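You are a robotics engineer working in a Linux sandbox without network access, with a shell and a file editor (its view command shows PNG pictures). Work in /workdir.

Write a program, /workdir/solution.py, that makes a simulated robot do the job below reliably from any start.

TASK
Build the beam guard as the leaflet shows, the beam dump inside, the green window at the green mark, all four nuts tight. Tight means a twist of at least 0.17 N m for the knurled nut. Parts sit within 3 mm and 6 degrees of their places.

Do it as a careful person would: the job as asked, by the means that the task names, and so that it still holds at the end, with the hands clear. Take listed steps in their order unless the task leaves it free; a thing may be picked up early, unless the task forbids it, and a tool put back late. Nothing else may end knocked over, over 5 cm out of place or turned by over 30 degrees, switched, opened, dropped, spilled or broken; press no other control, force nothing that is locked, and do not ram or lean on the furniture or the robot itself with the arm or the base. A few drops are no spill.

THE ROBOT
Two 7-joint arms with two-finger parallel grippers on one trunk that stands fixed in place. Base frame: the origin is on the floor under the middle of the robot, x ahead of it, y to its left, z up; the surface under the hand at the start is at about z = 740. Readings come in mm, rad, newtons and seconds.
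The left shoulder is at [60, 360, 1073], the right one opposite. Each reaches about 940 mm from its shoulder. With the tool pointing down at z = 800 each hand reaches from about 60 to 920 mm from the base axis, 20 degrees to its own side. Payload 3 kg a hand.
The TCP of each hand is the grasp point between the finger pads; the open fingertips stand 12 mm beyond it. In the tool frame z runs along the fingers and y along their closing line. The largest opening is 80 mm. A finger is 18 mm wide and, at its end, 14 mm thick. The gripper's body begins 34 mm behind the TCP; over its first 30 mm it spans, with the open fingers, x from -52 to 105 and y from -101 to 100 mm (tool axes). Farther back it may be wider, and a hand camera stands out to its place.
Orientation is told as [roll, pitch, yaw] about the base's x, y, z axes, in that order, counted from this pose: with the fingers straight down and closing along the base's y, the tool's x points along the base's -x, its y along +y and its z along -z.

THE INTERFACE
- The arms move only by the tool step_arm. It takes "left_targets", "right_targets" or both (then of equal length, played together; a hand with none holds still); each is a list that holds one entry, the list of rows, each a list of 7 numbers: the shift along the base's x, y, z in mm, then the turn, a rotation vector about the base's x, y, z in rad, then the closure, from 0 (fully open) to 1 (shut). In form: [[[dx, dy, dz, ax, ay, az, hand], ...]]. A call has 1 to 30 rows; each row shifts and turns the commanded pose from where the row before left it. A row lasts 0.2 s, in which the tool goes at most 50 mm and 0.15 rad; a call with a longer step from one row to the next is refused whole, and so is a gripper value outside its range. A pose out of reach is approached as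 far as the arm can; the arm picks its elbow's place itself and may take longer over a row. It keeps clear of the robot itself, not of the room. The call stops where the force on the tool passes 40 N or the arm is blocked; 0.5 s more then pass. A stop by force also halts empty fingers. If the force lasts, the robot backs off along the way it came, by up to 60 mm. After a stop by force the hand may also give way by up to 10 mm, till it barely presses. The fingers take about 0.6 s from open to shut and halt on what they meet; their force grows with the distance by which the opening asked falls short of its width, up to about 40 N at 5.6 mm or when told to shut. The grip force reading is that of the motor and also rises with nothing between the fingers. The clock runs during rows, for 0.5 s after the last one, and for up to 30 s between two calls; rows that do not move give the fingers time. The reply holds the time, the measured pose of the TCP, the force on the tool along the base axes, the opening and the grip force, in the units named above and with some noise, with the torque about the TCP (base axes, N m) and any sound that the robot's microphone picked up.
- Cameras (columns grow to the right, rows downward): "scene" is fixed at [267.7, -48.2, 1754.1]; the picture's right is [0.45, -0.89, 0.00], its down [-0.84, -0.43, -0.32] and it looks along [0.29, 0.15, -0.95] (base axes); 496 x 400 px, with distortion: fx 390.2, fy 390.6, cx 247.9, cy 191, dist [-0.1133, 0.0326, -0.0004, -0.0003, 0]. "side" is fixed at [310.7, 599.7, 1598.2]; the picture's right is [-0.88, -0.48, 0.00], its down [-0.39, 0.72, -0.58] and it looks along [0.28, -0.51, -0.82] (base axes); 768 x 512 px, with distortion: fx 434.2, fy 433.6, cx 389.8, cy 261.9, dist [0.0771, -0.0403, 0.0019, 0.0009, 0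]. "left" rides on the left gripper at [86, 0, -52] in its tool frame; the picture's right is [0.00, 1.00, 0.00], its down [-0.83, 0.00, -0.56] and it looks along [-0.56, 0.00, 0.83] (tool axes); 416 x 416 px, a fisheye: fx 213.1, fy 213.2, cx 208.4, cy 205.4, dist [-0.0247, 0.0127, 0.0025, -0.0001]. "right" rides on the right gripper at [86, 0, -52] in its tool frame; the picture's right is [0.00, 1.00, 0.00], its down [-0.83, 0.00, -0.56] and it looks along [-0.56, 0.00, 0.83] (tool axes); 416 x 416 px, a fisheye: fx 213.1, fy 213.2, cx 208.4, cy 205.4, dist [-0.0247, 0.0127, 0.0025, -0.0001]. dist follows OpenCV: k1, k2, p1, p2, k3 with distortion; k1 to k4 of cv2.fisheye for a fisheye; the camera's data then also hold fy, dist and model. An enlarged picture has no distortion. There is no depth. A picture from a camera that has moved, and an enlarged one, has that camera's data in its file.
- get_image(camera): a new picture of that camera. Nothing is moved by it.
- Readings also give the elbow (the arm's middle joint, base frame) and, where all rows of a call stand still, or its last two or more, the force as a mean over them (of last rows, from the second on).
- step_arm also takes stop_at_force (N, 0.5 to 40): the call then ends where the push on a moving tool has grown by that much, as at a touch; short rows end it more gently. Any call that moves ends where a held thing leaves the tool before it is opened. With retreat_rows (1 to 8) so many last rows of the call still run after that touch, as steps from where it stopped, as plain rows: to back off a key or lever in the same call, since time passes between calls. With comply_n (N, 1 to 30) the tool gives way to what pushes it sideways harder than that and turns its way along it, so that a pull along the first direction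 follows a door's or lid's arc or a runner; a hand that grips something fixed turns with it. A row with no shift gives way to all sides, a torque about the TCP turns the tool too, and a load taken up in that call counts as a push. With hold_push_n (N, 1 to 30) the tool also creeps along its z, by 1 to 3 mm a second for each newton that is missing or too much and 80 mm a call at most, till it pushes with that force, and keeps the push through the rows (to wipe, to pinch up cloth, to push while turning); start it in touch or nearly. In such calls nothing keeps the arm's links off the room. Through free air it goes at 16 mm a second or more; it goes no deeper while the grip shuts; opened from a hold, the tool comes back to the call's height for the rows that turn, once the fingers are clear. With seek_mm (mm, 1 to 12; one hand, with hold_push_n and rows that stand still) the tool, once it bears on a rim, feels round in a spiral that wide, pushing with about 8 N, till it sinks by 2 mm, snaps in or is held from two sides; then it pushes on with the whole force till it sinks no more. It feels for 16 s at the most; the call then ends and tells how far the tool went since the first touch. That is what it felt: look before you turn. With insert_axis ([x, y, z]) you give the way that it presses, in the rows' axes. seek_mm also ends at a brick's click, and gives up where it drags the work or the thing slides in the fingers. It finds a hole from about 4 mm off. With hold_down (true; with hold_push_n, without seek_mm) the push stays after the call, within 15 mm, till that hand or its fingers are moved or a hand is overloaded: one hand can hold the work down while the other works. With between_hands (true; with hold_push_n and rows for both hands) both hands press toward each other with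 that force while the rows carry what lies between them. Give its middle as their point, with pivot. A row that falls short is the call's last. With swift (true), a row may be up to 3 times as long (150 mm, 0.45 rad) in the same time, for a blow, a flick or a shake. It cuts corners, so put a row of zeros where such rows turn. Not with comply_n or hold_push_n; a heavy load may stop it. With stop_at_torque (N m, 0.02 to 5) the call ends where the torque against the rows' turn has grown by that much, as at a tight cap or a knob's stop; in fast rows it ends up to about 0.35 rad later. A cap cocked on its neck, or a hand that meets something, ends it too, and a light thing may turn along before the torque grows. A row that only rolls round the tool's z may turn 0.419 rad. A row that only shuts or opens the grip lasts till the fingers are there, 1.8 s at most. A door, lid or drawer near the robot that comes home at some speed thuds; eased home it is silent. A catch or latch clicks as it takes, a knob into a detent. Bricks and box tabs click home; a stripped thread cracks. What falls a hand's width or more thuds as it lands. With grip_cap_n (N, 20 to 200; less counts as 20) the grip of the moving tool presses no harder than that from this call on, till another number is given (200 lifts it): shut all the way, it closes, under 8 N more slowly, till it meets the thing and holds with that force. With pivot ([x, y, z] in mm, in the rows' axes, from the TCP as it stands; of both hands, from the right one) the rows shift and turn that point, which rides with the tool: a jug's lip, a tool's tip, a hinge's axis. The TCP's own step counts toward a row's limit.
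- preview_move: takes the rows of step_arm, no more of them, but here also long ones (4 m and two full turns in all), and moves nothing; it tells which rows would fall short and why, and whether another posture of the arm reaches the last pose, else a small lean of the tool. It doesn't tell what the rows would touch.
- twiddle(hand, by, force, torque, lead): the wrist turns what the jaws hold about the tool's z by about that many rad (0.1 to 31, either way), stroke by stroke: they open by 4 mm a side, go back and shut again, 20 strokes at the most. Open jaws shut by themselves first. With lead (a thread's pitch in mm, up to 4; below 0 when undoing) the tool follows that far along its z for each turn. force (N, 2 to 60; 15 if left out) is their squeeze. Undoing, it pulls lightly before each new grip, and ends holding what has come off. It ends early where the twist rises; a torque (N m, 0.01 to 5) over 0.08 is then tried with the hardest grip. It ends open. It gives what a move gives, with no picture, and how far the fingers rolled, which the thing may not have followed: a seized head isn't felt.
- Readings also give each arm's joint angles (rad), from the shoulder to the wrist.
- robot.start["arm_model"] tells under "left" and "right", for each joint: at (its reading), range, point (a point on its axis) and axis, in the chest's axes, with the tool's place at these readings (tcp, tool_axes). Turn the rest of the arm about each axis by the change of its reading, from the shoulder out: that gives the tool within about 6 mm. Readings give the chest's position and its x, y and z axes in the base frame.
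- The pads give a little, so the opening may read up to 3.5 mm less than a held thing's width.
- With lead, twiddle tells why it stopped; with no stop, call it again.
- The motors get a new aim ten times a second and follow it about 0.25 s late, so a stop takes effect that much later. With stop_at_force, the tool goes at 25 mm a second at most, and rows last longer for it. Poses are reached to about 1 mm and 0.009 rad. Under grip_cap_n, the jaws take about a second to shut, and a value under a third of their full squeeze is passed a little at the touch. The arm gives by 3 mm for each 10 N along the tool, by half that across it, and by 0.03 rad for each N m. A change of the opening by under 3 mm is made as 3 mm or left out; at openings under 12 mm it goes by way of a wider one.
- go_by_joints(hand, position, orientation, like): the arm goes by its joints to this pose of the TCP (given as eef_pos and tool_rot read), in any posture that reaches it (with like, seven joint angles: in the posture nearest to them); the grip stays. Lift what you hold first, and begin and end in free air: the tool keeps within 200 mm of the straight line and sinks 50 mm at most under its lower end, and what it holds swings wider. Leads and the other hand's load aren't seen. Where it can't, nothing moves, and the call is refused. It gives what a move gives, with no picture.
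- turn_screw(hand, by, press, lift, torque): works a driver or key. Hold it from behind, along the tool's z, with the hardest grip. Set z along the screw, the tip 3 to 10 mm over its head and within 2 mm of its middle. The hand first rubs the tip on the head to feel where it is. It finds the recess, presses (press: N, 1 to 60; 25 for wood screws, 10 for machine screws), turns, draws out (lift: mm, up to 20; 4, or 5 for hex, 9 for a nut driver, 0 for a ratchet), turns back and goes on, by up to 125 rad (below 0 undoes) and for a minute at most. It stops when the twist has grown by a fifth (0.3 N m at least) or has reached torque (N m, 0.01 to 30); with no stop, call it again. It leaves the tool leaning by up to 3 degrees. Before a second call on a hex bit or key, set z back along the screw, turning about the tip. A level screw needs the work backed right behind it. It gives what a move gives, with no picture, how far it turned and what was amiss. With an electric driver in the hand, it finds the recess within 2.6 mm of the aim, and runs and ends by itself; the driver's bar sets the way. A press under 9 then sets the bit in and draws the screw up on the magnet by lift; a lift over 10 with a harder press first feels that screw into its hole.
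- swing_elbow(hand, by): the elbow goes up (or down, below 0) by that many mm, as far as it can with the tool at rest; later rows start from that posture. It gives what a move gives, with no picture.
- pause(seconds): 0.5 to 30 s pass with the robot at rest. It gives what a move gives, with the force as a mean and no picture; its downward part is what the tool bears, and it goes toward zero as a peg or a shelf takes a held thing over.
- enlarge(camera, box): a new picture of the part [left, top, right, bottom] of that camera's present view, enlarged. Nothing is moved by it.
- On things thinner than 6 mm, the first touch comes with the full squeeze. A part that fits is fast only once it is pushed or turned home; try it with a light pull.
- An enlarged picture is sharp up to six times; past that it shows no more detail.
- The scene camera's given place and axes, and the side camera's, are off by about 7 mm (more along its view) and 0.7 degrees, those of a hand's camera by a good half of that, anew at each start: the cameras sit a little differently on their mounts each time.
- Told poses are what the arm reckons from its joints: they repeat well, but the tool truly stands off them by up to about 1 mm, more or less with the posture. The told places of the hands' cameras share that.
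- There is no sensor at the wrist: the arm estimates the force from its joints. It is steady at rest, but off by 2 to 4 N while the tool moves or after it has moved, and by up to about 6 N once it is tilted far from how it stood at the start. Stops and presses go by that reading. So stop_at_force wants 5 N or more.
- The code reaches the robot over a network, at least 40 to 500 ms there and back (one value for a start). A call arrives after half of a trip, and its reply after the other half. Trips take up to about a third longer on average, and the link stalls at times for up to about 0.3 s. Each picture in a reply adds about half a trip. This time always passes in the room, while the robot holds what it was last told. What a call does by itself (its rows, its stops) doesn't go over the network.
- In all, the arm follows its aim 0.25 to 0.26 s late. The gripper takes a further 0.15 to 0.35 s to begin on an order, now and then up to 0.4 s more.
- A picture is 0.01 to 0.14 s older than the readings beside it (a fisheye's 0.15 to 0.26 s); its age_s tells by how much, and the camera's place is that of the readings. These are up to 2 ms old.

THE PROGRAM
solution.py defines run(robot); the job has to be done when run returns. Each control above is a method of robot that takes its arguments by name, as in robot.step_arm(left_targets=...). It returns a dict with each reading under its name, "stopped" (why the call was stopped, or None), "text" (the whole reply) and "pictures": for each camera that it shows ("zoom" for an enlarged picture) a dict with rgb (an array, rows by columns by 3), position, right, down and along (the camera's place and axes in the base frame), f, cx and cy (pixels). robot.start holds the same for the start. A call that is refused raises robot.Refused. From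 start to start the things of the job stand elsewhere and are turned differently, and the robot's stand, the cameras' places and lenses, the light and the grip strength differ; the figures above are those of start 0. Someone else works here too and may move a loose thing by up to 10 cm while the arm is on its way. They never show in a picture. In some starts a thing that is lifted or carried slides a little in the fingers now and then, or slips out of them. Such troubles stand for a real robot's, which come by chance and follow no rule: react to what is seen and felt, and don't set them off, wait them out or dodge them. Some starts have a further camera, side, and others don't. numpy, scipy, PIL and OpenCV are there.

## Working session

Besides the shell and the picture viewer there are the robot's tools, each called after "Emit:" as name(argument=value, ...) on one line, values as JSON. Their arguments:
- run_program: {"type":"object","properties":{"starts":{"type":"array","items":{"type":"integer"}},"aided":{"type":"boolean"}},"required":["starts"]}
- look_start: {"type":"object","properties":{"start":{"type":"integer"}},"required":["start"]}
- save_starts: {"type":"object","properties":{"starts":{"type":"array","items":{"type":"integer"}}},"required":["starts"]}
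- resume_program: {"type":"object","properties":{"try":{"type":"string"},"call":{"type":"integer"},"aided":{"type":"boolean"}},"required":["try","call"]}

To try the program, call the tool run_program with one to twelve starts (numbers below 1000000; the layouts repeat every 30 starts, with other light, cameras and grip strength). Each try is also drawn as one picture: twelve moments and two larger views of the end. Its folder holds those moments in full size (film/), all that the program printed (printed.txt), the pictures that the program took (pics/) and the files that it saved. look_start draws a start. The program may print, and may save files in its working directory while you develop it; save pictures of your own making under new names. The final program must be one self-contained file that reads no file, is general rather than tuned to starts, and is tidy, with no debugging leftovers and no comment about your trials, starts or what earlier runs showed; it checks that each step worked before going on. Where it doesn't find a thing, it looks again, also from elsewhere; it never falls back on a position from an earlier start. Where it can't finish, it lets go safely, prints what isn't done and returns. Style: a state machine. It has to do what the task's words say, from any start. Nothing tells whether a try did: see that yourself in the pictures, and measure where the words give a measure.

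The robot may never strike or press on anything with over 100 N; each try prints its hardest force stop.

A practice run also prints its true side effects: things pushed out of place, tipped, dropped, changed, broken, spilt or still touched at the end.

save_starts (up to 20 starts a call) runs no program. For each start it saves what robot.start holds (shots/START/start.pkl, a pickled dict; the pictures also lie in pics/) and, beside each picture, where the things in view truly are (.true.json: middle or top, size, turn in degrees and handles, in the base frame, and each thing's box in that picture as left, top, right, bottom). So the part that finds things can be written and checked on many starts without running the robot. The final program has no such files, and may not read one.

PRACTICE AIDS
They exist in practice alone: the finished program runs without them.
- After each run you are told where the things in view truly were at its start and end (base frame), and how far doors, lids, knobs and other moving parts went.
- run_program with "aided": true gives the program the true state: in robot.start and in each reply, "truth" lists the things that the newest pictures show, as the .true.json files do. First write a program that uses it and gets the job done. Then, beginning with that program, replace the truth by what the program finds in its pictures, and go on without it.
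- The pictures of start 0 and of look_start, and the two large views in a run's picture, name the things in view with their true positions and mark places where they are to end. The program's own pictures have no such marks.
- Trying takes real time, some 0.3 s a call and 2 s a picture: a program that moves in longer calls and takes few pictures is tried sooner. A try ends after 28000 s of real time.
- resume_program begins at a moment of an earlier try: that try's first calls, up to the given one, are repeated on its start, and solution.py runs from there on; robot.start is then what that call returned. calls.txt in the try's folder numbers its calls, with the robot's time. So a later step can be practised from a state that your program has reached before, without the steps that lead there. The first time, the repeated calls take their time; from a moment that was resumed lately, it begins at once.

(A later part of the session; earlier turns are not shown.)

```bash
cd /workdir; cat src/e_bench.py src/f_plan.py
```

```text
# ---------------------------------------------------------------- what is where

AREA = (220, -600, 960, 520)
MAP_CELL = 4.0


def spread_of(kind, shift, height, lean, turn):
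    return shift, shift, height, lean, lean, turn if kind.period else 0


def bench_colour(view):
    points = level_grid((330, -450, 750, 450), TABLE, 10)
    colours = view.sample(points)[view.shows(points)]
    return np.median(colours[colours @ LIGHT >= np.median(colours @ LIGHT)], 0)


def distinct(found, distance):
    """The poses with the best support among those that lie close together."""
    kept = []
    for pose, support in sorted(found, key=lambda pair: -pair[1]):
        if all(apart(pose, other) > distance for other, _ in kept):
            kept.append((pose, support))
    return kept


def has_colour(view, kind, pose, bench):
    if kind.patch is None:
        return True
    colour = np.median(view.sample(apply(pose, kind.patch[None]))[0], 0) - bench
    if kind is NUT:
        return colour @ DARK > 0.5 and 0 < colour @ BLUE < 0.3 and abs(colour @ GREEN) < 0.15
    return colour @ kind.paint > max(0.2, *(colour @ tone - 0.01 for tone in (RED, GREEN, BLUE)))


def measure(views, kind, guess, reaches, solids):
    """Fits a loose part, which may lie anyhow. Of poses that fit about as well, one wins that explains more edges, is
    level and rests on the bench."""
    def merit(found):
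        pose, support = found
        height = 0 if kind.rack else Thing(kind, pose).skin()[:, 2].min() - TABLE
        evidence = (support - 0.4) * points(pose) / points(guess)
        return evidence + 0.06 * (abs(pose[2, 2]) > 1 - 1e-8) + np.interp(height, (-12, -1.5, 1.5, 5), (-0.4, 0, 0, -0.04))

    def points(pose):
        return sum(len(kind.shape(apply(inv(pose), view.eye))) for view in views)

    def near(start, lean):
        return fit(views, kind.shape, start, spread_of(kind, 10, 10 if lean else 5, lean, 0.1), reaches, solids)

    def turned(yaw, tilt, up=0):
        return frame(*middle + up * sight / sight[2], yaw, tilt) @ frame(*-kind.middle)

    middle = apply(guess, kind.middle)
    solids = [*solids, *(rack.moved(guess) for rack in kind.rack if tilt_of(guess) < 0.3)]
    sight, found = unit(views[0].eye - middle), [near(guess, 0.2)]
    if tilt_of(guess) < 0.3 or not kind.period:
        found += [near(turned(yaw_of(guess), 0, up), 0) for up in (0, -5, 7)]
        found += [near(turned(yaw_of(guess) + turn, 0), 0) for turn in (-0.07, 0.07) if kind.period]
    if not kind.period:
        found += [near(turned(0, np.pi, up), 0) for up in (0, -5)]
        if max(support for _, support in found) < 0.75:
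            found += [near(turned(yaw, tilt), 0.2) for tilt in (0.8, QUARTER) for yaw in np.arange(8) * np.pi / 4]
        found.append(near(max(found, key=merit)[0] @ kind.overturned(), 0.2))
    pose, support = max(found, key=merit)
    if not kind.period and tilt_of(pose) > 1e-4:
        pose = frame(*pose[:3, 3], np.arctan2(pose[1, 2], pose[0, 2]), tilt_of(pose))
    return pose, support


def likeness(view, kind, solids):
    """For each pixel, from 0 to 1, how much it looks like this kind of part; NaN where a known thing stands."""
    colour = cv2.GaussianBlur(view.log, (0, 0), 1) - bench_colour(view).astype(np.float32)
    if kind is POST:
        slope = cv2.Sobel(colour @ LIGHT, -1, 1, 0) + 1j * cv2.Sobel(colour @ LIGHT, -1, 0, 1)
        stripes = np.abs(ndimage.gaussian_filter(slope ** 2 / (np.abs(slope) ** 2 + 0.04), 2.5))
        like = np.clip(3 * stripes, 0, 1) * np.clip((0.45 - np.max([colour @ tone for tone in (RED, GREEN, BLUE, YELLOW)], 0)) / 0.1, 0, 1)
    elif kind is NUT:
        like = np.clip((colour @ DARK - 0.5) / 0.4, 0, 1) * (colour @ BLUE < 0.4)
    else:
        like = np.clip((colour @ kind.paint - 0.15) / 0.15, 0, 1) * (colour @ kind.paint >= np.max([colour @ tone for tone in (RED, GREEN, BLUE, YELLOW)], 0))
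    hidden = np.zeros(like.shape, np.uint8)
    for solid in solids:
        points = apply(solid.pose, corners(np.add(solid.half, 1)))
        backdrop = solid.half[2] < 0.2 * solid.half[0] and not (kind is NUT and solid.half[0] > 80)
        if not backdrop and apply(inv(view.pose), points)[:, 2].min() > 20:
            cv2.fillConvexPoly(hidden, cv2.convexHull(view.project(points).astype(np.int32)), 1)
    return np.where(hidden, np.nan, like).astype(np.float32)


def aloft(points, solids):
    """How far points hang over the bench, its low trays and the known things."""
    return min([points[:, 2].min() - TABLE - 25, *(solid.distance(points).min() for solid in solids)])


def plausible(views, thing, solids):
    """Whether a thing rests on the bench or on something, outside the known things and in sight."""
    skin = thing.skin()
    core, middle = thing.middle + 0.7 * (skin - thing.middle), thing.middle[None]
    sights = sum(view.shows(middle)[0] and not any(solid.hides(middle, view.eye)[0] for solid in solids) for view in views)
    buried = sum(np.mean(solid.distance(core) <= 0) for solid in solids)
    return skin[:, 2].min() > TABLE - 6 and aloft(skin, solids) < 6 and buried < 0.15 and sights > 0


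def hunt(views, kind, area, solids):
    """Finds parts that lie anyhow: carves out the space that looks like the part in all views, lays the part into it in
    many ways, and fits the best of those to the edges. Gives poses with their supports, the best first."""
    def settle(start):
        pose, support = fit(views, kind.shape, start, spread_of(kind, 15, 15, 0.3, 0.3), (8, 6, 4, 3, 2, 1.5), solids)
        return pose, support * plausible(views, Thing(kind, pose), solids)

    grid = np.stack([level_grid(area, z, MAP_CELL) for z in np.arange(TABLE + 2, TABLE + 160, MAP_CELL)], 2)
    seen = []
    for view in views:
        at = view.project(grid.reshape(len(grid), -1, 3)).astype(np.float32) - 0.5
        seen.append(cv2.remap(likeness(view, kind, solids), at, None, cv2.INTER_NEAREST, borderValue=np.nan).reshape(grid.shape[:3]))
    count = np.sum(~np.isnan(seen), 0)
    hull = np.nan_to_num(np.fmin.reduce(seen) + np.nansum(seen, 0) / np.maximum(count, 1)) / 2 * count / (count + 0.3)

    skin = kind.solids[0].skin(max(kind.solids[0].half) / 2.1) - kind.middle
    body, radius = skin - 2 * np.sign(skin) * (np.abs(skin) > 2), norm(skin, axis=1).max()
    size = np.clip(np.median(kind.solids[0].half), 8, 25) / MAP_CELL
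    inside, around = (ndimage.gaussian_filter(hull, k * size, mode=("nearest", "nearest", "constant")) for k in (0.6, 1.5))
    blobs = inside - around
    sites = np.argwhere((blobs == ndimage.maximum_filter(blobs, 15)) & (blobs > 0.05))
    sites = [site for site in sorted(sites, key=lambda site: -blobs[tuple(site)]) if aloft(grid[tuple(site)][None], solids) < radius]
    hull = np.pad(hull, 50)
    turned = np.array([twist([0, 0, 0, *turn]) for turn in Rotation.random(2000 if kind.period else 300, random_state=0).as_rotvec()])
    strides = np.array(hull.strides) // hull.itemsize
    inner, outer = (np.round(points @ turned[:, :3, :3].swapaxes(1, 2) / MAP_CELL).astype(int) @ strides for points in (body, skin + 7 * unit(skin)))
    found = []
    for site in sites[:6]:
        reach = int(radius / MAP_CELL / 2) + 3
        cells = site + 50 + np.argwhere(np.ones((2 * reach + 1,) * 3)) - reach
        cells = cells[hull[tuple(cells.T)] > 0.4]
        if len(cells) == 0:
            continue
        cells = cells[np.random.default_rng(0).permutation(len(cells))[:600]]
        scores = np.array([hull.take(cell + inner).mean(1) - 0.3 * hull.take(cell + outer).mean(1) for cell in cells @ strides])
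        peaks, starts = scores.max(0), []
        for _ in range(16):
            i = np.argmax(peaks)
            starts.append(frame(*grid[0, 0, 0] + (cells[np.argmax(scores[:, i])] - 50) * MAP_CELL) @ turned[i] @ frame(*-kind.middle))
            peaks[angle_between(turned[:, None], turned[i] @ kind.turns()).min(1) < (0.25 if kind.period else 0.6)] = -1
        found.append(best(map(settle, starts)))
    hops = [frame(*kind.middle) @ twist(sign * hop) @ frame(*-kind.middle) for hop in np.diag((7, 7, 12, 0.15, 0.15, 0.6)) for sign in (1, -1)]
    found = distinct(found, 20)[:3]
    for i, (pose, support) in enumerate(found):
        while 0.2 < support < 0.7 and (hopped := best(settle(pose @ hop) for hop in hops))[1] > support + 0.03:
            pose, support = found[i] = hopped
    return [measure(views, kind, kind.like(pose, np.eye(4)), (3, 2, 1.5), solids) for pose, support in found if support > 0.25]


class Bench:
    def __init__(self):
        self.base = None
        self.fitted = {}     # for each filled seat, its part's pose on the base
        self.loose = []
        self.leaflets = []
        self.vain = []       # things that were not there on a closer look
        self.room = None     # for each cell of the map, the distance to the nearest cell that is not bare bench

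    def guard(self, base=None, fitted=None):
        base, fitted = self.base if base is None else base, self.fitted if fitted is None else fitted
        return [Thing(BASE, base), *(Thing(seat.kind, base @ pose) for seat, pose in fitted.items())]

    def solids(self, without=(), guard=None):
        things = [*self.leaflets, *self.loose, *(guard or (self.guard() if self.base is not None else []))]
        wall = [upright(leaflet.pose[0, 3] + 250, 0, TABLE, 1500, 100, 1000) for leaflet in self.leaflets]
        return wall + [solid for thing in things if thing not in without for solid in thing.solids()]

    def lacking(self, kind):
        return sum(seat.kind is kind and seat not in self.fitted for seat in SEATS) - sum(thing.kind is kind for thing in self.loose)

    def doubts(self, kind, pose):
        return sum(thing.kind is kind and apart(thing.pose, pose) < 20 for thing in self.vain)

    def room_at(self, points):
        cells = np.round((points[..., :2] - AREA[:2]) / MAP_CELL).astype(int)
        return self.room[tuple(np.clip(cells, 0, np.array(self.room.shape) - 1).T)]

    def find_leaflets(self, views):
        face = np.array([(96.5 * (t - 1), y, 265 * t) for t in np.linspace(0.02, 0.4, 8) for y in np.linspace(-200, 200, 30)])
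        tones, found = [bench_colour(view) for view in views], []
        for view in views:
            for guess, _ in scan(view, moved(frame(z=TABLE), LEAFLET.outline), LEAFLET, (650, -900, 1050, 900), 12):
                if abs(yaw_of(guess)) < 0.6:
                    pose, support = fit(views, leaflet_shape, raised(guess, TABLE), (30, 30, 1, 0, 0, 0.1), (30, 20, 12, 8, 5))
                    points = apply(pose, face)[None]
                    colours = np.vstack([(v.sample(points) - tone)[v.shows(points)] for v, tone in zip(views, tones)])
                    card = np.sum((colours @ BLUE > 0.08) & (colours @ LIGHT > -0.25)) / (len(colours) + 20)
                    if card > 0.5 and support > 0.25:
                        found.append((pose, support * card))
        self.leaflets = [Thing(LEAFLET, pose) for pose, _ in distinct(found, 400)]

    def map_room(self, views):
        grid, bare = level_grid(AREA, TABLE, MAP_CELL), False
        for view in views:
            colour = view.sample(grid, 1.0) - bench_colour(view)
            bare |= (np.abs(colour @ BLUE) < 0.1) & (np.abs(colour @ GREEN) < 0.07) & (colour @ LIGHT > -0.6) & view.shows(grid)
        self.room = cv2.distanceTransform(bare.astype(np.uint8), cv2.DIST_L2, 5) * MAP_CELL

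    def fit_base(self, views, guess, reaches, fitted=None):
        """Fits the base, leaving out the edges that its own parts hide."""
        guess = at_height(guess, PLATE_TOP)
        parts = [solid for thing in self.guard(guess, fitted)[1:] for solid in thing.solids()]
        spread = spread_of(BASE, 2 * reaches[0], 1.5, 0, 0.03 * reaches[0])
        return fit(views, roofed_shape if STEPS[-2][0] in self.fitted else base_shape, guess, spread, reaches, parts)

    def find_base(self, views):
        """Looks for the base where it was, and failing that all over the bench."""
        pose, support = (None, 0) if self.base is None else self.fit_base(views, self.base, (20, 10, 6, 4))
        if support < 0.5:
            guesses = [guess for view in views for guess, _ in scan(view, moved(frame(z=PLATE_TOP), BASE.outline), BASE, AREA, 2)]
            found = [self.fit_base(views, guess @ turn, (10, 6, 4)) for guess in guesses for turn in QUARTERS]
            pose, support = best([(pose, support), *found])
        if support < 0.35:
            raise Setback("the base is not to be seen")
        self.base = pose

    def sightings(self, view, kind, area, count, solids):
        """The parts of one kind that a view may show standing on the bench, each with its support."""
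        found, tone = [], bench_colour(view)
        for guess, _ in scan(view, moved(frame(z=kind.top), kind.outline), kind, area, count):
            guess = raised(guess, kind.top)
            middle = guess[None, :3, 3]
            hidden = any(solid.hides(middle, view.eye)[0] for solid in solids)
            if not hidden and np.abs(apply(inv(self.base), middle)[0, :2]).max() > 88 and not self.doubts(kind, guess):
                found.append(fit([view], kind.shape, guess, spread_of(kind, 10, 3, 0, 0.1), (6, 4, 2.5, 1.5), solids))
        return [(pose, support) for pose, support in found if support > kind.sure and has_colour(view, kind, pose, tone)]

    def find_parts(self, views):
        self.loose = []
        for kind in PARTS:
            wanted, solids = self.lacking(kind), self.solids()
            seen = [pair for view in views for pair in self.sightings(view, kind, AREA, 2 * wanted + 8, solids)] if wanted else []
            votes = [(pose, sum(support ** 2 for other, support in seen if apart(pose, other) < 18)) for pose, _ in distinct(seen, 20)]
            for guess, _ in distinct(votes, 20)[:wanted]:
                pose, support = measure(views, kind, guess, (6, 4, 2.5, 1.5), solids)
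                self.loose.append(Thing(kind, pose if support > kind.sure else guess))

    def strays(self, views, kind, area, least):
        """Parts that stand or lie anyhow in the area and are not known yet, the likeliest first."""
        area, solids = np.r_[np.maximum(area[:2], AREA[:2]), np.minimum(area[2:], AREA[2:])], self.solids()
        standing = distinct([pair for view in views for pair in self.sightings(view, kind, area, 4, solids)], 20)
        found = hunt(views, kind, area, solids) + [measure(views, kind, pose, (6, 4, 2.5, 1.5), solids) for pose, _ in standing]
        found = [(pose, support * 0.7 ** self.doubts(kind, pose)) for pose, support in found if plausible(views, Thing(kind, pose), solids)]
        return [Thing(kind, pose) for pose, support in distinct(found, 20) if support > least]


# ---------------------------------------------------------------- what to move next, and how

CLEARANCES = (3.5, 0.7)     # wanted round the hand, and enough at a pinch
LEANS = [side * lean for lean in (0.2, 0.45, 0.7, 0.85, 1.0, 1.15, 1.3, 1.5, 1.8, 2.05, 2.25, 2.45, 2.6, 2.8, 3.1) for side in (1, -1)]
FINISHED = {seat: seat.pose for seat in SEATS}


@dataclass
class Errand:
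    """One arm takes one thing from its origin to a target, which is a seat or a free spot on the bench."""
    thing: Thing
    arm: Arm
    grip: np.ndarray
    origin: np.ndarray
    target: np.ndarray
    strain: float
    seat: Seat
    place: np.ndarray        # the target as a pose on the base


def clearance(points, solids):
    """The least distance between the points and the solids, up to 30."""
    low, high, least = points.min(0), points.max(0), 30
    for solid in solids:
        middle, extent = solid.pose[:3, 3], np.abs(solid.pose[:3, :3]) @ solid.half + least
        if (low < middle + extent).all() and (middle - extent < high).all():
            least = solid.distance(points[points[:, 2] < middle[2] + extent[2]]).min(initial=least)
    return least


def sunk(hand, gap, floor=TABLE):
    """By how much the fingers are too low over a floor, or the rest of the hand over the bench."""
    heights = hand_skin(gap) @ hand[2, :3] + hand[2, 3]
    return max(floor + 1.5 - heights.min(), TABLE + 11 - heights[:len(HAND_SKIN)].min(), 0)


def easiest(errands):
    return min((errand for errand in errands if errand and errand.strain < np.inf), key=lambda errand: errand.strain, default=None)


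class Planner:
    def __init__(self, bench, arms):
        self.bench, self.arms = bench, arms
        self.failed = []     # poses of a hand that led to a setback
        self.margin = CLEARANCES[0]

    def strain(self, arm, hand, gap, rise, solids):
        """How awkward a pose of the hand is; infinite if it is out of reach or too close to something."""
        slack = min(arm.slack(hand), arm.slack(backed(hand, rise))) if tilt_of(hand) < 1.15 else -1
        if slack < 0 or sunk(hand, gap) > 0.5:
            return np.inf
        skin = apply(hand, hand_skin(gap))
        free, height = clearance(skin, solids), skin[:, 2] - TABLE
        if free >= self.margin and abs(hand[2, 1]) > 0.1:
            free = min(free, *(clearance(apply(backed(hand, way), hand_skin(gap)), solids) for way in (20, 45)))
        if free < self.margin or (tilt_of(hand) > 0.5 and min(solid.distance(arm.wrist_joint(hand)) for solid in solids) < 80):
            return np.inf
        clutter = sum(np.mean(self.bench.room_at(skin[height < limit]) == 0) for limit in (20, 75) if height.min() < limit)
        failures = sum(apart(hand, other) < 30 and angle_between(hand, other) < 0.4 for other in self.failed)
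        return 40 / (min(slack, 150) + 10) + 20 / free + 4 * tilt_of(hand) + 3 * clutter + 3 * failures

    def errand(self, thing, targets, leans, seat=None, hover=0):
        """The easiest way to bring the thing to one of the targets, or to at most hover over it, if there is one."""
        kind, options, solids = thing.kind, [], self.bench.solids([thing])
        gap, origins = kind.opening, thing.pose @ kind.turns()
        rise, foot = seat.entry + 10 if seat else 40, thing.skin()[:, 2].min()
        floor = foot + 3 if foot > TABLE + 6 else TABLE
        for arm, grip in product(self.arms, kind.grips(leans)):
            if clearance(apply(grip, hand_skin(gap)), kind.solids) < 1:
                continue
            hands = [raised(hand, min(sunk(hand, gap, floor), 7 if kind is NUT else 3)) for hand in origins @ grip]
            taking = [self.strain(arm, hand, gap, 45, solids) + 8 * abs(hand[2, 1]) for hand in hands]
            i = np.argmin(taking)
            if taking[i] < np.inf:
                grip = inv(origins[i]) @ hands[i]
                lifts = [min(sunk(pose @ grip, gap), hover) for pose in targets]
                placing = [self.strain(arm, raised(pose @ grip, lift), gap, rise, solids) + 6 * tilt_of(pose) + 0.2 * lift
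                           for pose, lift in zip(targets, lifts)]
                j = np.argmin(placing)
                target = raised(targets[j], lifts[j])
                options.append(Errand(thing, arm, grip, origins[i], target, taking[i] + placing[j], seat, inv(self.bench.base) @ target))
        return easiest(options)

    def fitting(self, things, seats, leans=(0,)):
        return easiest(self.errand(thing, self.bench.base @ raised(seat.pose, seat.thread) @ thing.kind.turns(), leans, seat)
                       for thing, seat in product(things, seats))

    def free_spots(self, thing, radius):
        """Bare places clear of the finished guard: the roomiest ones between the arms, and the nearest ones."""
        bench = self.bench
        spots = level_grid((330, -450, 820, 450), TABLE, 10).reshape(-1, 3)
        spots = spots[bench.room_at(spots) > radius + 20]
        solids = bench.solids([thing], bench.guard(fitted=FINISHED))
        low, high = (np.min([solid.distance(spots + (0, 0, z)) for solid in solids], 0) for z in (5, 115))
        slack = np.array([230 - np.abs(norm(spots[:, :2] - arm.shoulder[:2], axis=1) - 530) for arm in self.arms])
        room, way = np.minimum(low, 60) + np.minimum(high, 120), norm((spots - thing.middle)[:, :2], axis=1)
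        found = []
        for score, reach, count in ((room - 0.05 * way, slack.min(0), 3), (room - way, slack.max(0), 1)):
            best = [i for i in np.argsort(-score) if low[i] > radius + 25 and way[i] > 40 and reach[i] > 0][:200]
            found.append([pose for pose, _ in distinct([(frame(*spots[i]), score[i]) for i in best], 60)[:count]])
        return found

    def resting(self, thing, tips, hover):
        """An errand that takes the thing to a free spot and lets it go there, tipped either way by one of these angles."""
        kind = thing.kind
        rests = [Thing(kind, frame(yaw=yaw, pitch=tip) @ frame(*-kind.middle))
                 for yaw in np.arange(12) * np.pi / 6 for tip in np.unique(np.outer(tips, (1, -1)))]
        poses = [raised(rest.pose, 3 - rest.skin()[:, 2].min()) for rest in rests]
        for spots in filter(None, self.free_spots(thing, np.abs(rests[0].skin()[:, :2]).max())):
            targets = [spot @ pose for spot in spots for pose in poses]
            if errand := self.errand(thing, targets, (0,), None, hover) or self.errand(thing, targets, LEANS, None, hover):
                return errand
        return None

    def shifting(self, things):
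        """An errand that takes one of the things to a free spot: stood up if that can be done, else turned half of the way,
        else as it lies. A round part may be let go tipped, as it rights itself."""
        for thing in things:
            kind, overturned = thing.kind, tilt_of(thing.pose) > 2.3
            if kind.rack or (thing.shifted and not thing.tipped):
                continue
            ways = [(np.linspace(0, kind.rights, 4), 6 * kind.rights) if thing.tipped else ((0,), 0)]
            if overturned:
                ways.append(((1.3, QUARTER, 1.8), 32))
            if thing.tipped and not thing.shifted:
                ways.append(((np.pi if overturned else QUARTER,), 0))
            for tips, hover in ways:
                if errand := self.resting(thing, tips, hover):
                    return errand
        return None

    def awkward_nuts(self):
        """The loose nuts that could not be taken straight from above once the guard stands."""
        bench = self.bench
        solids = bench.solids(bench.loose, bench.guard(fitted=FINISHED))
        return [thing for thing in bench.loose if thing.kind is NUT
                and (thing.tipped or min(self.strain(arm, raised(thing.pose @ turn, 2.5), NUT.opening + 6, 40, solids)
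                                                      for arm in self.arms for turn in NUT.turns()) == np.inf)]

    def blockers(self, things):
        """The taller loose things round these, the nearest first."""
        near = [(norm(other.middle - thing.middle), other) for thing in things for other in self.bench.loose
                if other.corners()[:, 2].max() > thing.corners()[:, 2].max() + 20]
        return [other for distance, other in sorted(near, key=lambda pair: pair[0]) if distance < 135]

    def next_errand(self, seats):
        """Clears awkward nuts and fallen parts while that is easy, fills one of the seats, or else makes room for that."""
        things = [thing for thing in self.bench.loose if thing.kind is seats[0].kind]
        fallen = [thing for thing in things if thing.tipped]
        for self.margin in CLEARANCES:
            errand = (self.shifting(self.awkward_nuts()) or self.fitting(fallen, seats) or self.shifting(fallen)
                      or self.fitting(things, seats) or self.fitting(things, seats, LEANS[:2]) or self.shifting(things)
                      or self.shifting(self.blockers(things)) or self.fitting(things, seats, LEANS))
            if errand:
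                break
        self.margin = CLEARANCES[0]
        return errand

    def sweep(self, arm, nut, solids):
        """The widest range of yaws through which the hand can turn a nut on its rod, as its first and last pose."""
        hand = raised(frame(*nut[:3, 3]), 2)
        poses = [hand @ frame(yaw=arm.middle_yaw(hand) + roll) for roll in np.linspace(1, -1, 21) * (arm.roll_limit - 0.05)]
        runs = [list(run) for free, run in groupby(poses, lambda pose: self.strain(arm, pose, NUT.opening, 40, solids) < np.inf) if free]
        return max(runs, key=len, default=[])

    def pull_needed(self):
        """How far the base has to come nearer for the arms to reach its farthest rod."""
        hands = [frame(*apply(self.bench.base, [x, y, 245])) for x, y in RODS]
        slack = min(max(arm.slack(hand @ frame(yaw=arm.middle_yaw(hand))) for arm in self.arms) for hand in hands)
        return min(22 - slack, 44) if slack < 8 else 0

    def in_front_of_base(self, distance):
        solids = Thing(BASE, frame(-distance) @ self.bench.base).solids()
        return [thing for thing in self.bench.loose if clearance(thing.skin(), solids) < 8]
```

```bash
cd /workdir; cat src/g_job.py
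```

```text
# ---------------------------------------------------------------- the job

OVERHEAD = TABLE + 157      # above this, only the leaflets and the wall are in the way
LOOKOUT = TABLE + 240
FINE = (3, 2, 1.2, 0.8, 0.5)
TRIALS = [(0, 0), (0, 0), (0, 0.9), (0, -0.9), (1.3, 0), (-1.3, 0), (2.5, 0), (-2.5, 0), *product((1.3, -1.3), (1.7, -1.7))]
PATIENCE = 60               # the effort that may be spent without progress: 1 for a plan, 5 for a survey


class State(Enum):
    SURVEY = auto()
    SEARCH = auto()
    PLAN = auto()
    PULL = auto()
    PICK = auto()
    SET_DOWN = auto()
    INSERT = auto()
    CHECK = auto()
    TIGHTEN = auto()
    RECOVER = auto()
    DONE = auto()


class Job:
    def __init__(self, robot):
        self.robot = robot
        self.arms = [Arm(robot, "left"), Arm(robot, "right")]
        self.bench = Bench()
        self.planner = Planner(self.bench, self.arms)
        self.errand = None
        self.unchecked = None       # the errand whose part may be in its seat now
        self.leads = []             # missing parts, each at a place where it may be
        self.sighted_by = None      # the arm that measured the base last
        self.tightened = dict.fromkeys(STEPS[-1], 0)
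        self.surveys = 0
        self.pulled = False

    def run(self):
        state, record, stalled = State.SURVEY, 0, 0
        while state is not State.DONE and stalled < PATIENCE:
            try:
                state = getattr(self, state.name.lower())()
            except (Setback, self.robot.Refused) as trouble:
                print(f"{state.name}: {trouble}")
                state = State.RECOVER
            progress = len(self.bench.fitted) + sum(self.tightened.values())
            stalled = 0 if progress > record else stalled + {State.PLAN: 1, State.RECOVER: 1, State.SURVEY: 5}.get(state, 0)
            record = max(record, progress)
        self.finish()

    # ------------------------------------------------ getting about

    def travel(self, arm, goal, leeway=0.0):
        """Goes up and across, as low as is clear, and ends over the goal."""
        skin, solids = arm.skin(), self.bench.solids()
        floor = OVERHEAD - min((skin @ pose[2, :3]).min() for pose in (arm.aim, goal))
        end = at_height(goal, max(floor, goal[2, 3]))
        routes = [[arm.aim, *(arm.within_reach(at_height(pose, max(z, pose[2, 3]))) for pose in (arm.aim, end)), end]
                  for z in (floor, max(floor, TABLE + 290), TABLE + 390)]
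        route = max(routes, key=lambda route: min(12, *(clearance(apply(pose, skin), solids) for a, b in zip(route[1:], route[2:])
                                                        for pose in arm.path(a, b, 20, 0.2))))
        for pose in route[1:-1]:
            if norm(pose - arm.aim) > 1 and norm(pose - end) > 0.01:
                arm.move(pose, leeway=30)
        arm.move(end, rest=2, leeway=leeway)

    def park(self, arm):
        place = frame(400, 590 * arm.outward, TABLE + 360)
        if apart(arm.pose, place) > 60:
            self.travel(arm, place, 50)
            arm.unwind()

    def clear_way(self, arm):
        for other in self.arms:
            if other is not arm or other.wound:
                self.park(other)

    def look_out(self, arm, hand, height=LOOKOUT):
        """Takes the hand, upright, to a height over a pose, or as near as it reaches."""
        self.travel(arm, arm.within_reach(frame(*hand[:2, 3], height, yaw_of(hand))), 40)

    # ------------------------------------------------ measuring

    def calibrate(self, arm):
        base, views = at_height(self.bench.base, PLATE_TOP), []
        self.clear_way(arm)
        for roll, aside in ((2.0, 0), (0.7, 60), (0.7, -60), (-0.7, 0), (-2.0, 0)):
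            yaw = arm.middle_yaw(base) + roll * arm.outward
            self.look_out(arm, frame(*base[:3, 3], yaw) @ frame(30, aside), TABLE + 280)
            views.append(arm.look(apply(base, corners((88, 88, 0))), 20))
        mount, base, support = fit_mount(views, base_shape, base)
        if support < 0.4:
            raise Setback("the base is not where it was seen")
        arm.mount, arm.calibrated, self.bench.base, self.sighted_by = mount, True, base, arm

    def sight_base(self, arm, detail=None, fitted=None):
        """Measures the base anew from where the hand is, with a close view of the given point."""
        bench = self.bench
        views = [arm.look(Thing(BASE, bench.base).corners(), 10)]
        if detail is not None:
            views.append(arm.look(detail[None], 22))
        pose, support = best(bench.fit_base(views, bench.base, (*wide, 6, 4, *FINE), fitted) for wide in ((), (20, 10)))
        if support < 0.35:
            raise Setback("the base is not where it was seen")
        bench.base, self.sighted_by = pose, arm

    def sight_rod(self, arm, place):
        """Measures the tip of the rod at a place from two sides, and corrects the base by it."""
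        bench = self.bench
        rod = bench.base @ frame(*place[:2, 3])
        tip = apply(rod, [[0, 0, ROD_TOP - 6]])
        views = [arm.look(tip, 16)]
        self.step_aside(arm, 45)
        views.append(arm.look(tip, 16))
        solids = [solid for thing in bench.guard()[1:] for solid in thing.solids()]
        pose, support = best(fit(views, rod_shape, rod @ frame(*shift), (3, 3, 1.5, 0, 0, 0), FINE, solids)
                             for shift in ((0, 0), *product((2, -2), repeat=2)))
        if support < 0.4:
            raise Setback("a rod is not where it was seen")
        bench.base = frame(*(pose - rod)[:3, 3]) @ bench.base

    def sight_load(self, arm, bumped):
        """Measures how far the held part has slid in the fingers and, if it hangs askew or was bumped, how it has swung."""
        kind, hold = arm.load.kind, inv(self.errand.grip)
        view = arm.look(Thing(kind, arm.pose @ arm.load.pose).corners(), 15)
        view.screen = arm.solids(load=False)
        found, turn = [], 0.01 if kind.period else 0
        for slid in (0, 4, 8, 12, 16):
            pose, support = fit([view], kind.shape, raised(view.hand @ hold, -slid), (0.02, 0.5, 6, 0.004, 0.001, turn), FINE)
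            found.append((pose, support - 0.003 * slid))
        for slid, swing in product((0, 8), (-0.3, -0.12, 0, 0.12, 0.3) if bumped or tilt_of(hold) > 0.3 else ()):
            start = raised(view.hand @ frame(pitch=swing) @ hold, -slid)
            pose, support = fit([view], kind.shape, start, (4, 0.5, 6, 0.005, 0.1, turn), (5, *FINE))
            found.append((pose, 0.72 * support))
        pose, support = best(found)
        if support < 0.6 * kind.sure:
            raise Setback(f"the {kind.name} does not sit in the fingers as it should")
        arm.load.pose = inv(view.hand) @ pose

    def sight_loose(self, errand, views, reaches):
        """Measures the errand's part. Tells whether it lies as planned; if it is gone, it is to be searched for."""
        bench, thing, kind = self.bench, errand.thing, errand.thing.kind
        solids = bench.solids([thing])
        pose, support = measure(views, kind, thing.pose, reaches, solids)
        _, latest = fit(views[-1:], kind.shape, pose, spread_of(kind, 0.5, 0.5, 0, 0), reaches[-1:], solids)
        if support < kind.sure + 0.14 or latest < kind.sure or not plausible(views, Thing(kind, pose), solids):
            print(f"The {kind.name} is not where it was seen.")
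            bench.loose.remove(thing)
            bench.vain.append(thing)
            self.leads.append(thing)
            return False
        thing.pose, planned = pose, errand.origin
        errand.origin = kind.like(pose, planned)
        return norm((errand.origin - planned)[:3, 3]) < 5 and angle_between(errand.origin, planned) < 0.15

    def step_aside(self, arm, distance):
        """Moves the hand sideways for a second angle of view, to the side with more reach."""
        sides = [arm.aim @ frame(0, side * distance) for side in (1, -1)]
        self.travel(arm, max(sides, key=lambda pose: min(arm.slack(pose), 50) - abs(pose[0, 3] - 500) / 99), distance / 2)

    def sight_seat(self, arm, seat, guess):
        """Measures a part on the base from two places over it. Gives its pose on the base, or None if it is not there."""
        bench = self.bench
        if seat.kind is not ROOF:
            self.sight_base(arm, fitted={**bench.fitted, seat: guess})
        part = Thing(seat.kind, bench.base @ guess)
        top = part.corners()[part.corners()[:, 2] > part.pose[2, 3] - 40]
        views = [arm.look(top, 15)]
        self.step_aside(arm, 80)
        views.append(arm.look(top, 15))
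        others = bench.guard(fitted={other: pose for other, pose in bench.fitted.items() if other is not seat})
        solids = [solid for thing in others for solid in thing.solids()]
        pose, support = best(fit(views, seat.kind.shape, raised(part.pose, up), spread_of(seat.kind, 2, 6, 0, 0.04), FINE, solids)
                             for up in (0, -3, 5))
        return inv(bench.base) @ pose if support > seat.kind.sure else None

    # ------------------------------------------------ states

    def survey(self):
        """Looks over the bench from four places, which differ each time."""
        bench, shots, known = self.bench, [], self.bench.loose
        dx, dy = 50 * np.sin(2.0 * self.surveys), 60 * np.sin(1.3 * self.surveys)
        self.surveys += 1
        for x, arm in product((436, 680), self.arms):
            self.look_out(arm, frame(x + dx, 215 * arm.outward + dy), TABLE + 390)
            shots.append((arm, arm.overview()))
        views = [view for _, view in shots]
        if not bench.fitted:
            bench.find_leaflets(views)
        bench.find_base(views)
        self.sighted_by = None
        for arm in self.arms:
            if not arm.calibrated:
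                self.calibrate(arm)
        for arm, view in shots:
            view.pose = view.hand @ arm.mount
        bench.map_room(views)
        bench.find_parts(views)
        self.leads = [thing for thing in known if all(apart(thing.pose, other.pose) > 20 for other in bench.loose)]
        for kind in filter(bench.lacking, PARTS):
            self.leads += bench.strays(views, kind, AREA, 0.15)[:bench.lacking(kind) + 1]
        return State.PLAN

    def search(self):
        """Looks from four sides round a place where a missing part may be."""
        bench, lead, views = self.bench, self.leads.pop(0), []
        x, y, _ = lead.middle
        place = frame(x, y, TABLE + 300)
        arm = min(self.arms, key=lambda arm: abs(norm(place[:2, 3] - arm.shoulder[:2]) - 480))
        self.clear_way(arm)
        arm.open_to(80)
        for roll in (2.2, 0.75, -0.75, -2.2):
            self.look_out(arm, place @ frame(yaw=arm.middle_yaw(place) + roll * arm.outward) @ frame(-90), place[2, 3])
            views.append(arm.overview())
        found = bench.strays(views, lead.kind, (x - 220, y - 220, x + 220, y + 220), lead.kind.sure)
        bench.loose += found[:1]
        if not found:
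            bench.vain.append(lead)
            self.leads = [other for other in self.leads if other.kind is not lead.kind or apart(other.pose, lead.pose) > 60]
        return State.PLAN

    def plan(self):
        bench, self.errand = self.bench, None
        self.leads = [lead for lead in self.leads if bench.lacking(lead.kind)]
        if self.unchecked:
            return State.CHECK
        if self.leads:
            return State.SEARCH
        if not self.pulled and not bench.fitted and (distance := self.planner.pull_needed()):
            self.errand = self.planner.shifting(self.planner.in_front_of_base(distance))
            return State.PICK if self.errand else State.PULL
        if any(seat in bench.fitted and not rounds for seat, rounds in self.tightened.items()):
            return State.TIGHTEN
        for step in STEPS:
            if seats := [seat for seat in step if seat not in bench.fitted]:
                self.errand = self.planner.next_errand(seats)
                if self.errand is None:
                    raise Setback(f"no {seats[0].kind.name} is to be had")
                return State.PICK
        return State.TIGHTEN if min(self.tightened.values()) < 2 else State.DONE

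    def pull(self):
        """Draws the bare base into reach with the shut fingers in its round pocket."""
        bench = self.bench
        start, distance = bench.base, self.planner.pull_needed()
        hands = [(arm, frame(*start[:2, 3], PLATE_TOP + 8.5, yaw_of(start)) @ turn) for arm in self.arms for turn in QUARTERS]
        arm, hand = min(hands, key=lambda pair: self.planner.strain(*pair, 0, 40, bench.solids()[:-5] + Thing(BASE, start).solids()[1:]))
        self.clear_way(arm)
        self.look_out(arm, hand)
        self.sight_base(arm)
        hand = bench.base @ inv(start) @ hand
        arm.open_to(0)
        arm.move(raised(hand, 15), step=12)
        if arm.feel(hand, 7) > 2:
            raise Setback("the fingers missed the pocket")
        self.pulled = True
        arm.move(frame(-distance - 11) @ hand, step=3, stop_at_force=30)
        arm.move(frame(11) @ arm.aim)
        bench.base = frame(*(arm.pose - hand)[:2, 3]) @ bench.base
        self.look_out(arm, arm.aim)
        arm.open_to(80)
        self.sight_base(arm)
        return State.PLAN

    def pick(self):
        errand, bench = self.errand, self.bench
        arm, thing, kind = errand.arm, errand.thing, errand.thing.kind
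        self.clear_way(arm)
        if errand.seat and (self.sighted_by is not arm or kind is ROOF):
            self.look_out(arm, frame(*bench.base[:3, 3], yaw_of(errand.target @ errand.grip)))
            self.sight_base(arm)
        self.look_out(arm, errand.origin @ errand.grip)
        arm.open_to(kind.opening)
        views = [arm.look(thing.corners(), 20)]
        self.step_aside(arm, 70)
        views.append(arm.look(thing.corners(), 20))
        if not self.sight_loose(errand, views, (8, 5, 3, 2, 1.2)):
            return State.PLAN
        near = backed(errand.origin @ errand.grip, 45)
        self.travel(arm, near)
        if arm.feel(near, 14, step=12) > 3:
            raise Setback("the hand met something on its way down")
        arm.settle(near)
        if not self.sight_loose(errand, [views[1], arm.look(thing.corners(), 10)], FINE):
            return State.PLAN
        hand = errand.origin @ errand.grip
        arm.settle(backed(hand, min(kind.depth + 20 + 15 * thing.tipped, 45)))
        if arm.feel(hand, 7) > 3:
            raise Setback(f"the fingers met something beside the {kind.name}")
        errand.grip = inv(errand.origin) @ arm.pose
        arm.open_to(0)
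        if not arm.holds(kind):
            raise Setback(f"the fingers did not close on the {kind.name}")
        bench.loose.remove(thing)
        arm.load = Thing(kind, inv(errand.grip))
        arm.move(raised(arm.aim, 30), step=8)
        return State.INSERT if errand.seat else State.SET_DOWN

    def put(self, arm, aim, entry, trials, bumped=False):
        """Lowers the held part to the pose that aim() gives, feeling round for the way in. Tells whether it got there."""
        for tried, offset in enumerate(trials):
            target = aim()
            self.sight_load(arm, bumped or tried > 0)
            hand = target @ frame(*offset) @ inv(arm.load.pose)
            arm.move(raised(hand, entry + 10), step=12)
            arm.settle(raised(hand, entry + 5))
            above = arm.feel(raised(hand, -3), 7) - 3
            if above < min(entry / 2, 9):
                return True
            print(f"The {arm.load.kind.name} stops {above:.0f} mm over its place.")
            if offset is not trials[-1]:
                arm.move(raised(arm.aim, max(entry + 10 - above, 10)), step=10)
        return False

    def let_go(self, arm):
        arm.open_to(arm.load.kind.opening)
        arm.move(backed(arm.aim, 30), step=10)

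    def put_loose(self, arm, target, bumped=False):
        def aim():
            self.travel(arm, target @ inv(arm.load.pose))
            return target

        thing = Thing(arm.load.kind, target, shifted=True)
        self.put(arm, aim, 25, TRIALS[1:4], bumped)
        self.let_go(arm)
        if tilt_of(target) < thing.kind.rights + 0.1:
            thing.pose = frame(*thing.middle[:2], thing.kind.top, yaw_of(target))
        self.bench.loose.append(thing)

    def set_down(self):
        self.put_loose(self.errand.arm, raised(self.errand.target, -3))
        return State.PLAN

    def insert(self):
        def aim():
            self.travel(arm, bench.base @ place @ inv(arm.load.pose))
            if seat.kind is not ROOF:
                self.sight_base(arm, apply(bench.base, [*place[:2, 3], ROD_TOP - 5]) if seat.kind is POST else None)
            if seat.kind is NUT:
                self.sight_rod(arm, place)
            return bench.base @ place

        bench, arm, seat, place = self.bench, self.errand.arm, self.errand.seat, self.errand.place
        if not self.put(arm, aim, seat.entry, TRIALS[:3] if seat.kind.rack else TRIALS):
            raise Setback(f"the {seat.kind.name} does not go in")
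        self.unchecked = self.errand
        self.let_go(arm)
        return State.CHECK

    def check(self):
        """Looks whether the part is in its seat. If it sits badly it counts as loose, to be taken again."""
        errand, bench = self.unchecked, self.bench
        arm, seat, guess = errand.arm, errand.seat, errand.place
        self.clear_way(arm)
        self.look_out(arm, bench.base @ guess @ errand.grip)
        pose = self.sight_seat(arm, seat, guess)
        self.unchecked = None
        if pose is None:
            self.leads.insert(0, Thing(seat.kind, bench.base @ guess))
            return State.PLAN
        error = untwist(inv(guess) @ pose)
        if norm(error[:2]) < 4 and error[2] < 2.5 and abs(error[5]) < 0.09:
            bench.fitted[seat] = pose
        else:
            bench.loose.append(Thing(seat.kind, bench.base @ pose))
        return State.PLAN

    def tighten(self):
        """Turns a nut down stroke by stroke, until it has withstood the twist twice and is seen to sit on the roof."""
        bench = self.bench
        seat = min((seat for seat in self.tightened if seat in bench.fitted), key=self.tightened.get)
        solids = bench.solids(guard=bench.guard(fitted={other: pose for other, pose in bench.fitted.items() if other is not seat}))
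        nut = bench.base @ bench.fitted[seat]
        arm, sweep = max(((arm, self.planner.sweep(arm, nut, solids)) for arm in self.arms),
                         key=lambda pair: len(pair[1]) + 6 * (pair[0] is self.sighted_by))
        if len(sweep) < 3:
            raise Setback("there is no room to turn a nut")
        self.clear_way(arm)
        self.look_out(arm, sweep[0], OVERHEAD + 30)
        arm.open_to(NUT.opening)
        self.sight_nut(arm, seat, 0)
        nut = bench.base @ bench.fitted[seat]
        first = raised(frame(*nut[:3, 3], yaw_of(sweep[0])), 2)
        stroke = arm.roll(sweep[0]) - arm.roll(sweep[-1])
        self.travel(arm, first)
        arm.settle(raised(first, 20))
        if arm.feel(first, 7) > 3:
            raise Setback("the fingers met something beside the nut")
        left, held, turned = max(bench.fitted[seat][2, 3] - seat.pose[2, 3], 0), self.tightened[seat], 0.0
        while held < 2 and turned < 2 * np.pi * (left + 2.5):
            arm.move(raised(first, -min(turned / (2 * np.pi), left)))
            arm.open_to(0)
            if not arm.holds(NUT):
                raise Setback("the fingers did not close on the nut")
            start, limit = arm.roll(arm.pose), float(np.clip(0.01 * arm.squeeze, 0.2, 0.25))
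            stopped = arm.move(arm.aim @ frame(yaw=-min(stroke, 1.2) if held else -stroke), turn=0.06 if held else 0.41, stop_at_torque=limit)
            held = held + 1 if stopped else 0
            turned += start - arm.roll(arm.pose)
            arm.open_to(NUT.opening)
            arm.move(arm.aim @ frame(yaw=start - arm.roll(arm.aim)), turn=0.41)
        self.look_out(arm, arm.aim, OVERHEAD + 30)
        self.sight_nut(arm, seat, left)
        tight = held == 2 and bench.fitted[seat][2, 3] < seat.pose[2, 3] + 2
        self.tightened[seat] = self.tightened[seat] + 1 if tight else 0
        return State.PLAN

    def sight_nut(self, arm, seat, sunk):
        pose = self.sight_seat(arm, seat, raised(self.bench.fitted[seat], -sunk))
        if pose is None:
            raise Setback("a nut is not to be seen on its rod")
        self.bench.fitted[seat] = pose

    def recover(self):
        """Puts back what is still held, notes where a part fell, and takes the hands up."""
        errand, fallen = self.errand, None
        for arm in self.arms:
            if arm.load and arm.holds(arm.load.kind):
                self.put_loose(arm, errand.origin, bumped=True)
            if arm.load:
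                fallen = Thing(arm.load.kind, arm.pose @ arm.load.pose)
                self.leads += [fallen, errand.thing]
            if arm.closure == 1:
                arm.open_to(max(arm.gap + 14, 18))
            self.park(arm)
            arm.open_to(80)
        if fallen:
            self.unchecked = errand if errand.seat and apart(fallen.pose, errand.target) < 25 else None
            return State.PLAN
        if errand:
            self.planner.failed += [errand.origin @ errand.grip, errand.target @ errand.grip]
        self.errand = None
        return State.SURVEY

    def finish(self):
        try:
            self.recover()
        except (Setback, self.robot.Refused) as trouble:
            print(f"The hands could not be cleared: {trouble}")
        undone = [f"{seat.kind.name} not fitted" for seat in SEATS if seat not in self.bench.fitted]
        undone += ["nut not tight" for seat, rounds in self.tightened.items() if seat in self.bench.fitted and not rounds]
        print("Not done: " + ", ".join(undone) if undone else "The beam guard is built and its nuts are tight.")


def run(robot):
    Job(robot).run()
```

```bash
cd /workdir; cat src/z_dev.py; cat dev/nt.sh
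```

```text
# ======== development only
import pickle, time, traceback, sys
np.set_printoptions(suppress=True,precision=2,linewidth=200)
def S(p): return np.r_[p[:3,3],np.degrees(Rotation.from_matrix(p[:3,:3]).as_euler('xyz'))]
class Rec:
    def __init__(s,robot):
        s.robot=robot; s.start=robot.start; s.Refused=robot.Refused; s.log=[]; s.tag=None; s.n=0; s.t=0; s.q7=9
    def __getattr__(s,name):
        def call(**k):
            d=inject(s,k) if name=='step_arm' else getattr(s.robot,name)(**k); s.n+=1; s.t=d.get('time_s',s.t)
            e={a:b for a,b in d.items() if a!='pictures'}
            e['pictures']={c:{**p,'rgb':cv2.imencode('.jpg',p['rgb'],[1,95])[1]} for c,p in d.get('pictures',{}).items()}
            s.log.append((s.tag,name,k,e))
            if d.get('stopped') and 'asked' not in d['stopped']: note('STOP',d['stopped'][:150])
            for l in d['text'].split('\n'):
                if l.lower().startswith(('sound','heard','micro')) or 'thud' in l or 'crack' in l: note('SOUND',l[:100])
            return d
        return call
MODE=0
MODES={1:{'post':.6,'beam dump':.8},2:{'nut':.6,'roof':.7},3:{'blue panel':.5,'green window':.6},4:{'post':.35,'beam dump':.5,'nut':.35,'roof':.4}}
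ODDS=MODES.get(MODE,{}); RNG=None; JOB=None; CARRY=[None,None]
def inject(s,k):
    side='left' if 'left_targets' in k else 'right'; arm=JOB.arms[side=='right']
    if not arm.load or not ODDS or ('left_targets' in k and 'right_targets' in k): return s.robot.step_arm(**k)
    if CARRY[0] is not arm.load:
        CARRY[:]=arm.load,(int(RNG.integers(6,24)) if RNG.random()<ODDS.get(arm.load.kind.name,0)*(.3 if JOB.errand.thing.tipped or JOB.errand.thing.shifted else 1) else 10**6)
    rows=k[side+'_targets'][0]
    if len(rows)<CARRY[1] or 'stop_at_force' in k:
        CARRY[1]-=len(rows)*('stop_at_force' not in k); return s.robot.step_arm(**k)
    c=1-(arm.load.kind.width+5)/80; n=max(CARRY[1],1); CARRY[1]=10**6
    s.robot.step_arm(**{side+'_targets':[rows[:n]+[r[:6]+[c] for r in rows[n:n+1]]+[[0]*6+[c]]*5]})
    d=s.robot.step_arm(**{side+'_targets':[[[0]*6+[1]]]}); note('INJECT',arm.load.kind.name,d[side+'_eef_pos']); return d
REC=None; LINES=[]; FITS=[]
def note(*a): LINES.append(f'{REC.n} {REC.t:.0f} '+' '.join(map(str,a)))
_print=print
def print(*a): note('PRINT',*a); _print(*a)
def _wrap(cls,name,after):
    f=getattr(cls,name)
    def g(self,*a,**k):
        r=f(self,*a,**k); after(self,r,*a,**k); return r
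    setattr(cls,name,g)
def _state(name):
    f=getattr(Job,name)
    def g(self):
        REC.tag=name; e=self.errand
        if name!='plan': note('==',name.upper(),*((e.thing.kind.name,e.arm.side,S(e.origin),'->',S(e.target),f'strain {e.strain:.1f}') if name=='pick' else ()))
        pickle.dump(dict(n=REC.n,state=name,bench=dict(base=self.bench.base,fitted=[(SEATS.index(s),p) for s,p in self.bench.fitted.items()],loose=[(t.kind.name,t.pose) for t in self.bench.loose],leaflets=[t.pose for t in self.bench.leaflets],room=self.bench.room.astype(np.uint8) if name=='plan' and self.bench.room is not None else None),leads=[(t.kind.name,t.pose) for t in self.leads],mounts=[a.mount for a in self.arms]),open('states.pkl','ab'))
        return f(self)
    setattr(Job,name,g)
for _n in State:
    if hasattr(Job,_n.name.lower()): _state(_n.name.lower())
def _win(s,v,*a): v.n=REC.n; REC.log[-1][3]['mount']=s.mount; REC.log[-1][3]['hand']=v.hand
_wrap(Arm,'window',_win)
_wrap(Arm,'feel',lambda s,r,*a,**k:note(f'   feel {r:.1f}',np.array(REC.log[-1][3][s.side+'_ft_force'])))
def _mv(s,r,*a,**k):
    if 'stop_at_torque' in k: e=REC.log[-1][3]; note('   stroke',r,f'roll {s.roll(s.pose):.2f} q7 {e[s.side+"_joint angles"][6]} z {s.pose[2,3]:.1f} gap {s.gap} grip {e[s.side+"_grasp_force"]}',np.array(e[s.side+'_ft_force']))
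_wrap(Arm,'move',_mv)
_wrap(Job,'calibrate',lambda s,r,arm:note('   mount',arm.side,S(inv(MOUNT)@arm.mount),S(s.bench.base)))
_wrap(Bench,'find_parts',lambda s,r,v:note('   parts',*[f'{t.kind.name[-4:]}{S(t.pose)[[0,1,2,4]].round().astype(int)}' for t in s.loose],'leaf',*[S(t.pose)[[0,1,5]].round() for t in s.leaflets]))
_wrap(Bench,'strays',lambda s,r,v,k,*a:note('   strays',k.name,*[f'{t.middle.round()}{S(t.pose)[3:].round()}' for t in r[:3]]))
_hunt=hunt
def hunt(*a):
    t=time.process_time(); r=_hunt(*a); note('   hunt',*[f'{s:.2f}' for p,s in r],f'{time.process_time()-t:.0f}s'); return r
_fit=fit; _best={}
def fit(views,shape,guess,spread,reaches,solids=()):
    r=_fit(views,shape,guess,spread,reaches,solids)
    if r[1]>=_best.get(shape,(0,0,0,-1))[3]: _best[shape]=([getattr(v,'n',None) for v in views],guess,r[0],r[1],list(solids)+views[-1].screen)
    return r
def _sight(name):
    f=getattr(Job,name)
    def g(self,arm,*a,**kw):
        _best.clear()
        try: return f(self,arm,*a,**kw)
        finally:
            for k in (BASE,DUMP,POST,PANEL,WINDOW,ROOF,NUT):
                if k.shape in _best and (k is not BASE or name=='sight_base'):
                    ns,gs,p,s,sol=_best[k.shape]; FITS.append((name,k.name,ns,p,s,[(x.pose,x.half,x.radius) for x in sol]))
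                    note('  ',name[6:],k.name[-4:],f'{s:.2f}',*((S(arm.load.pose) if arm.load else 0,) if name=='sight_load' else (S(inv(self.bench.base)@p),) if name=='sight_seat' else (S(p)[[0,1,2,4,5]],'d',S(inv(gs)@p)[[0,1,2,5]])))
    setattr(Job,name,g)
for _n in ('sight_base','sight_load','sight_loose','sight_seat'): _sight(_n)
def run(robot):
    global REC,JOB,RNG
    REC=Rec(robot); note('odds',ODDS); RNG=np.random.default_rng(int(robot.start['pictures']['scene']['rgb'].sum()))
    try: JOB=Job(REC); JOB.run()
    except Exception: note(traceback.format_exc()); _print(traceback.format_exc()[-600:])
    finally:
        pickle.dump(REC.log,open('log.pkl','wb')); pickle.dump(FITS,open('fits.pkl','wb')); open('notes.txt','w').write('\n'.join(LINES)+'\n')
# notes of a run between two calls, condensed
awk -v a=$2 -v b=${3:-99999} '$1>=a && $1<=b' /workdir/runs/$1/notes.txt | grep -v "${4:-base base\|seat \|feel\|SOUND\|load \|== INSERT\|== CHECK\|== RECOVER\|STOP\|stroke\|== SET_DOWN\|== TIGHTEN}" | sed 's/  */ /g; s/\[ /[/g; s/ d \[.*//; s/\([0-9]\)\.[0-9]*\([] ]\)/\1\2/4g' | cut -c1-${W:-150}
```

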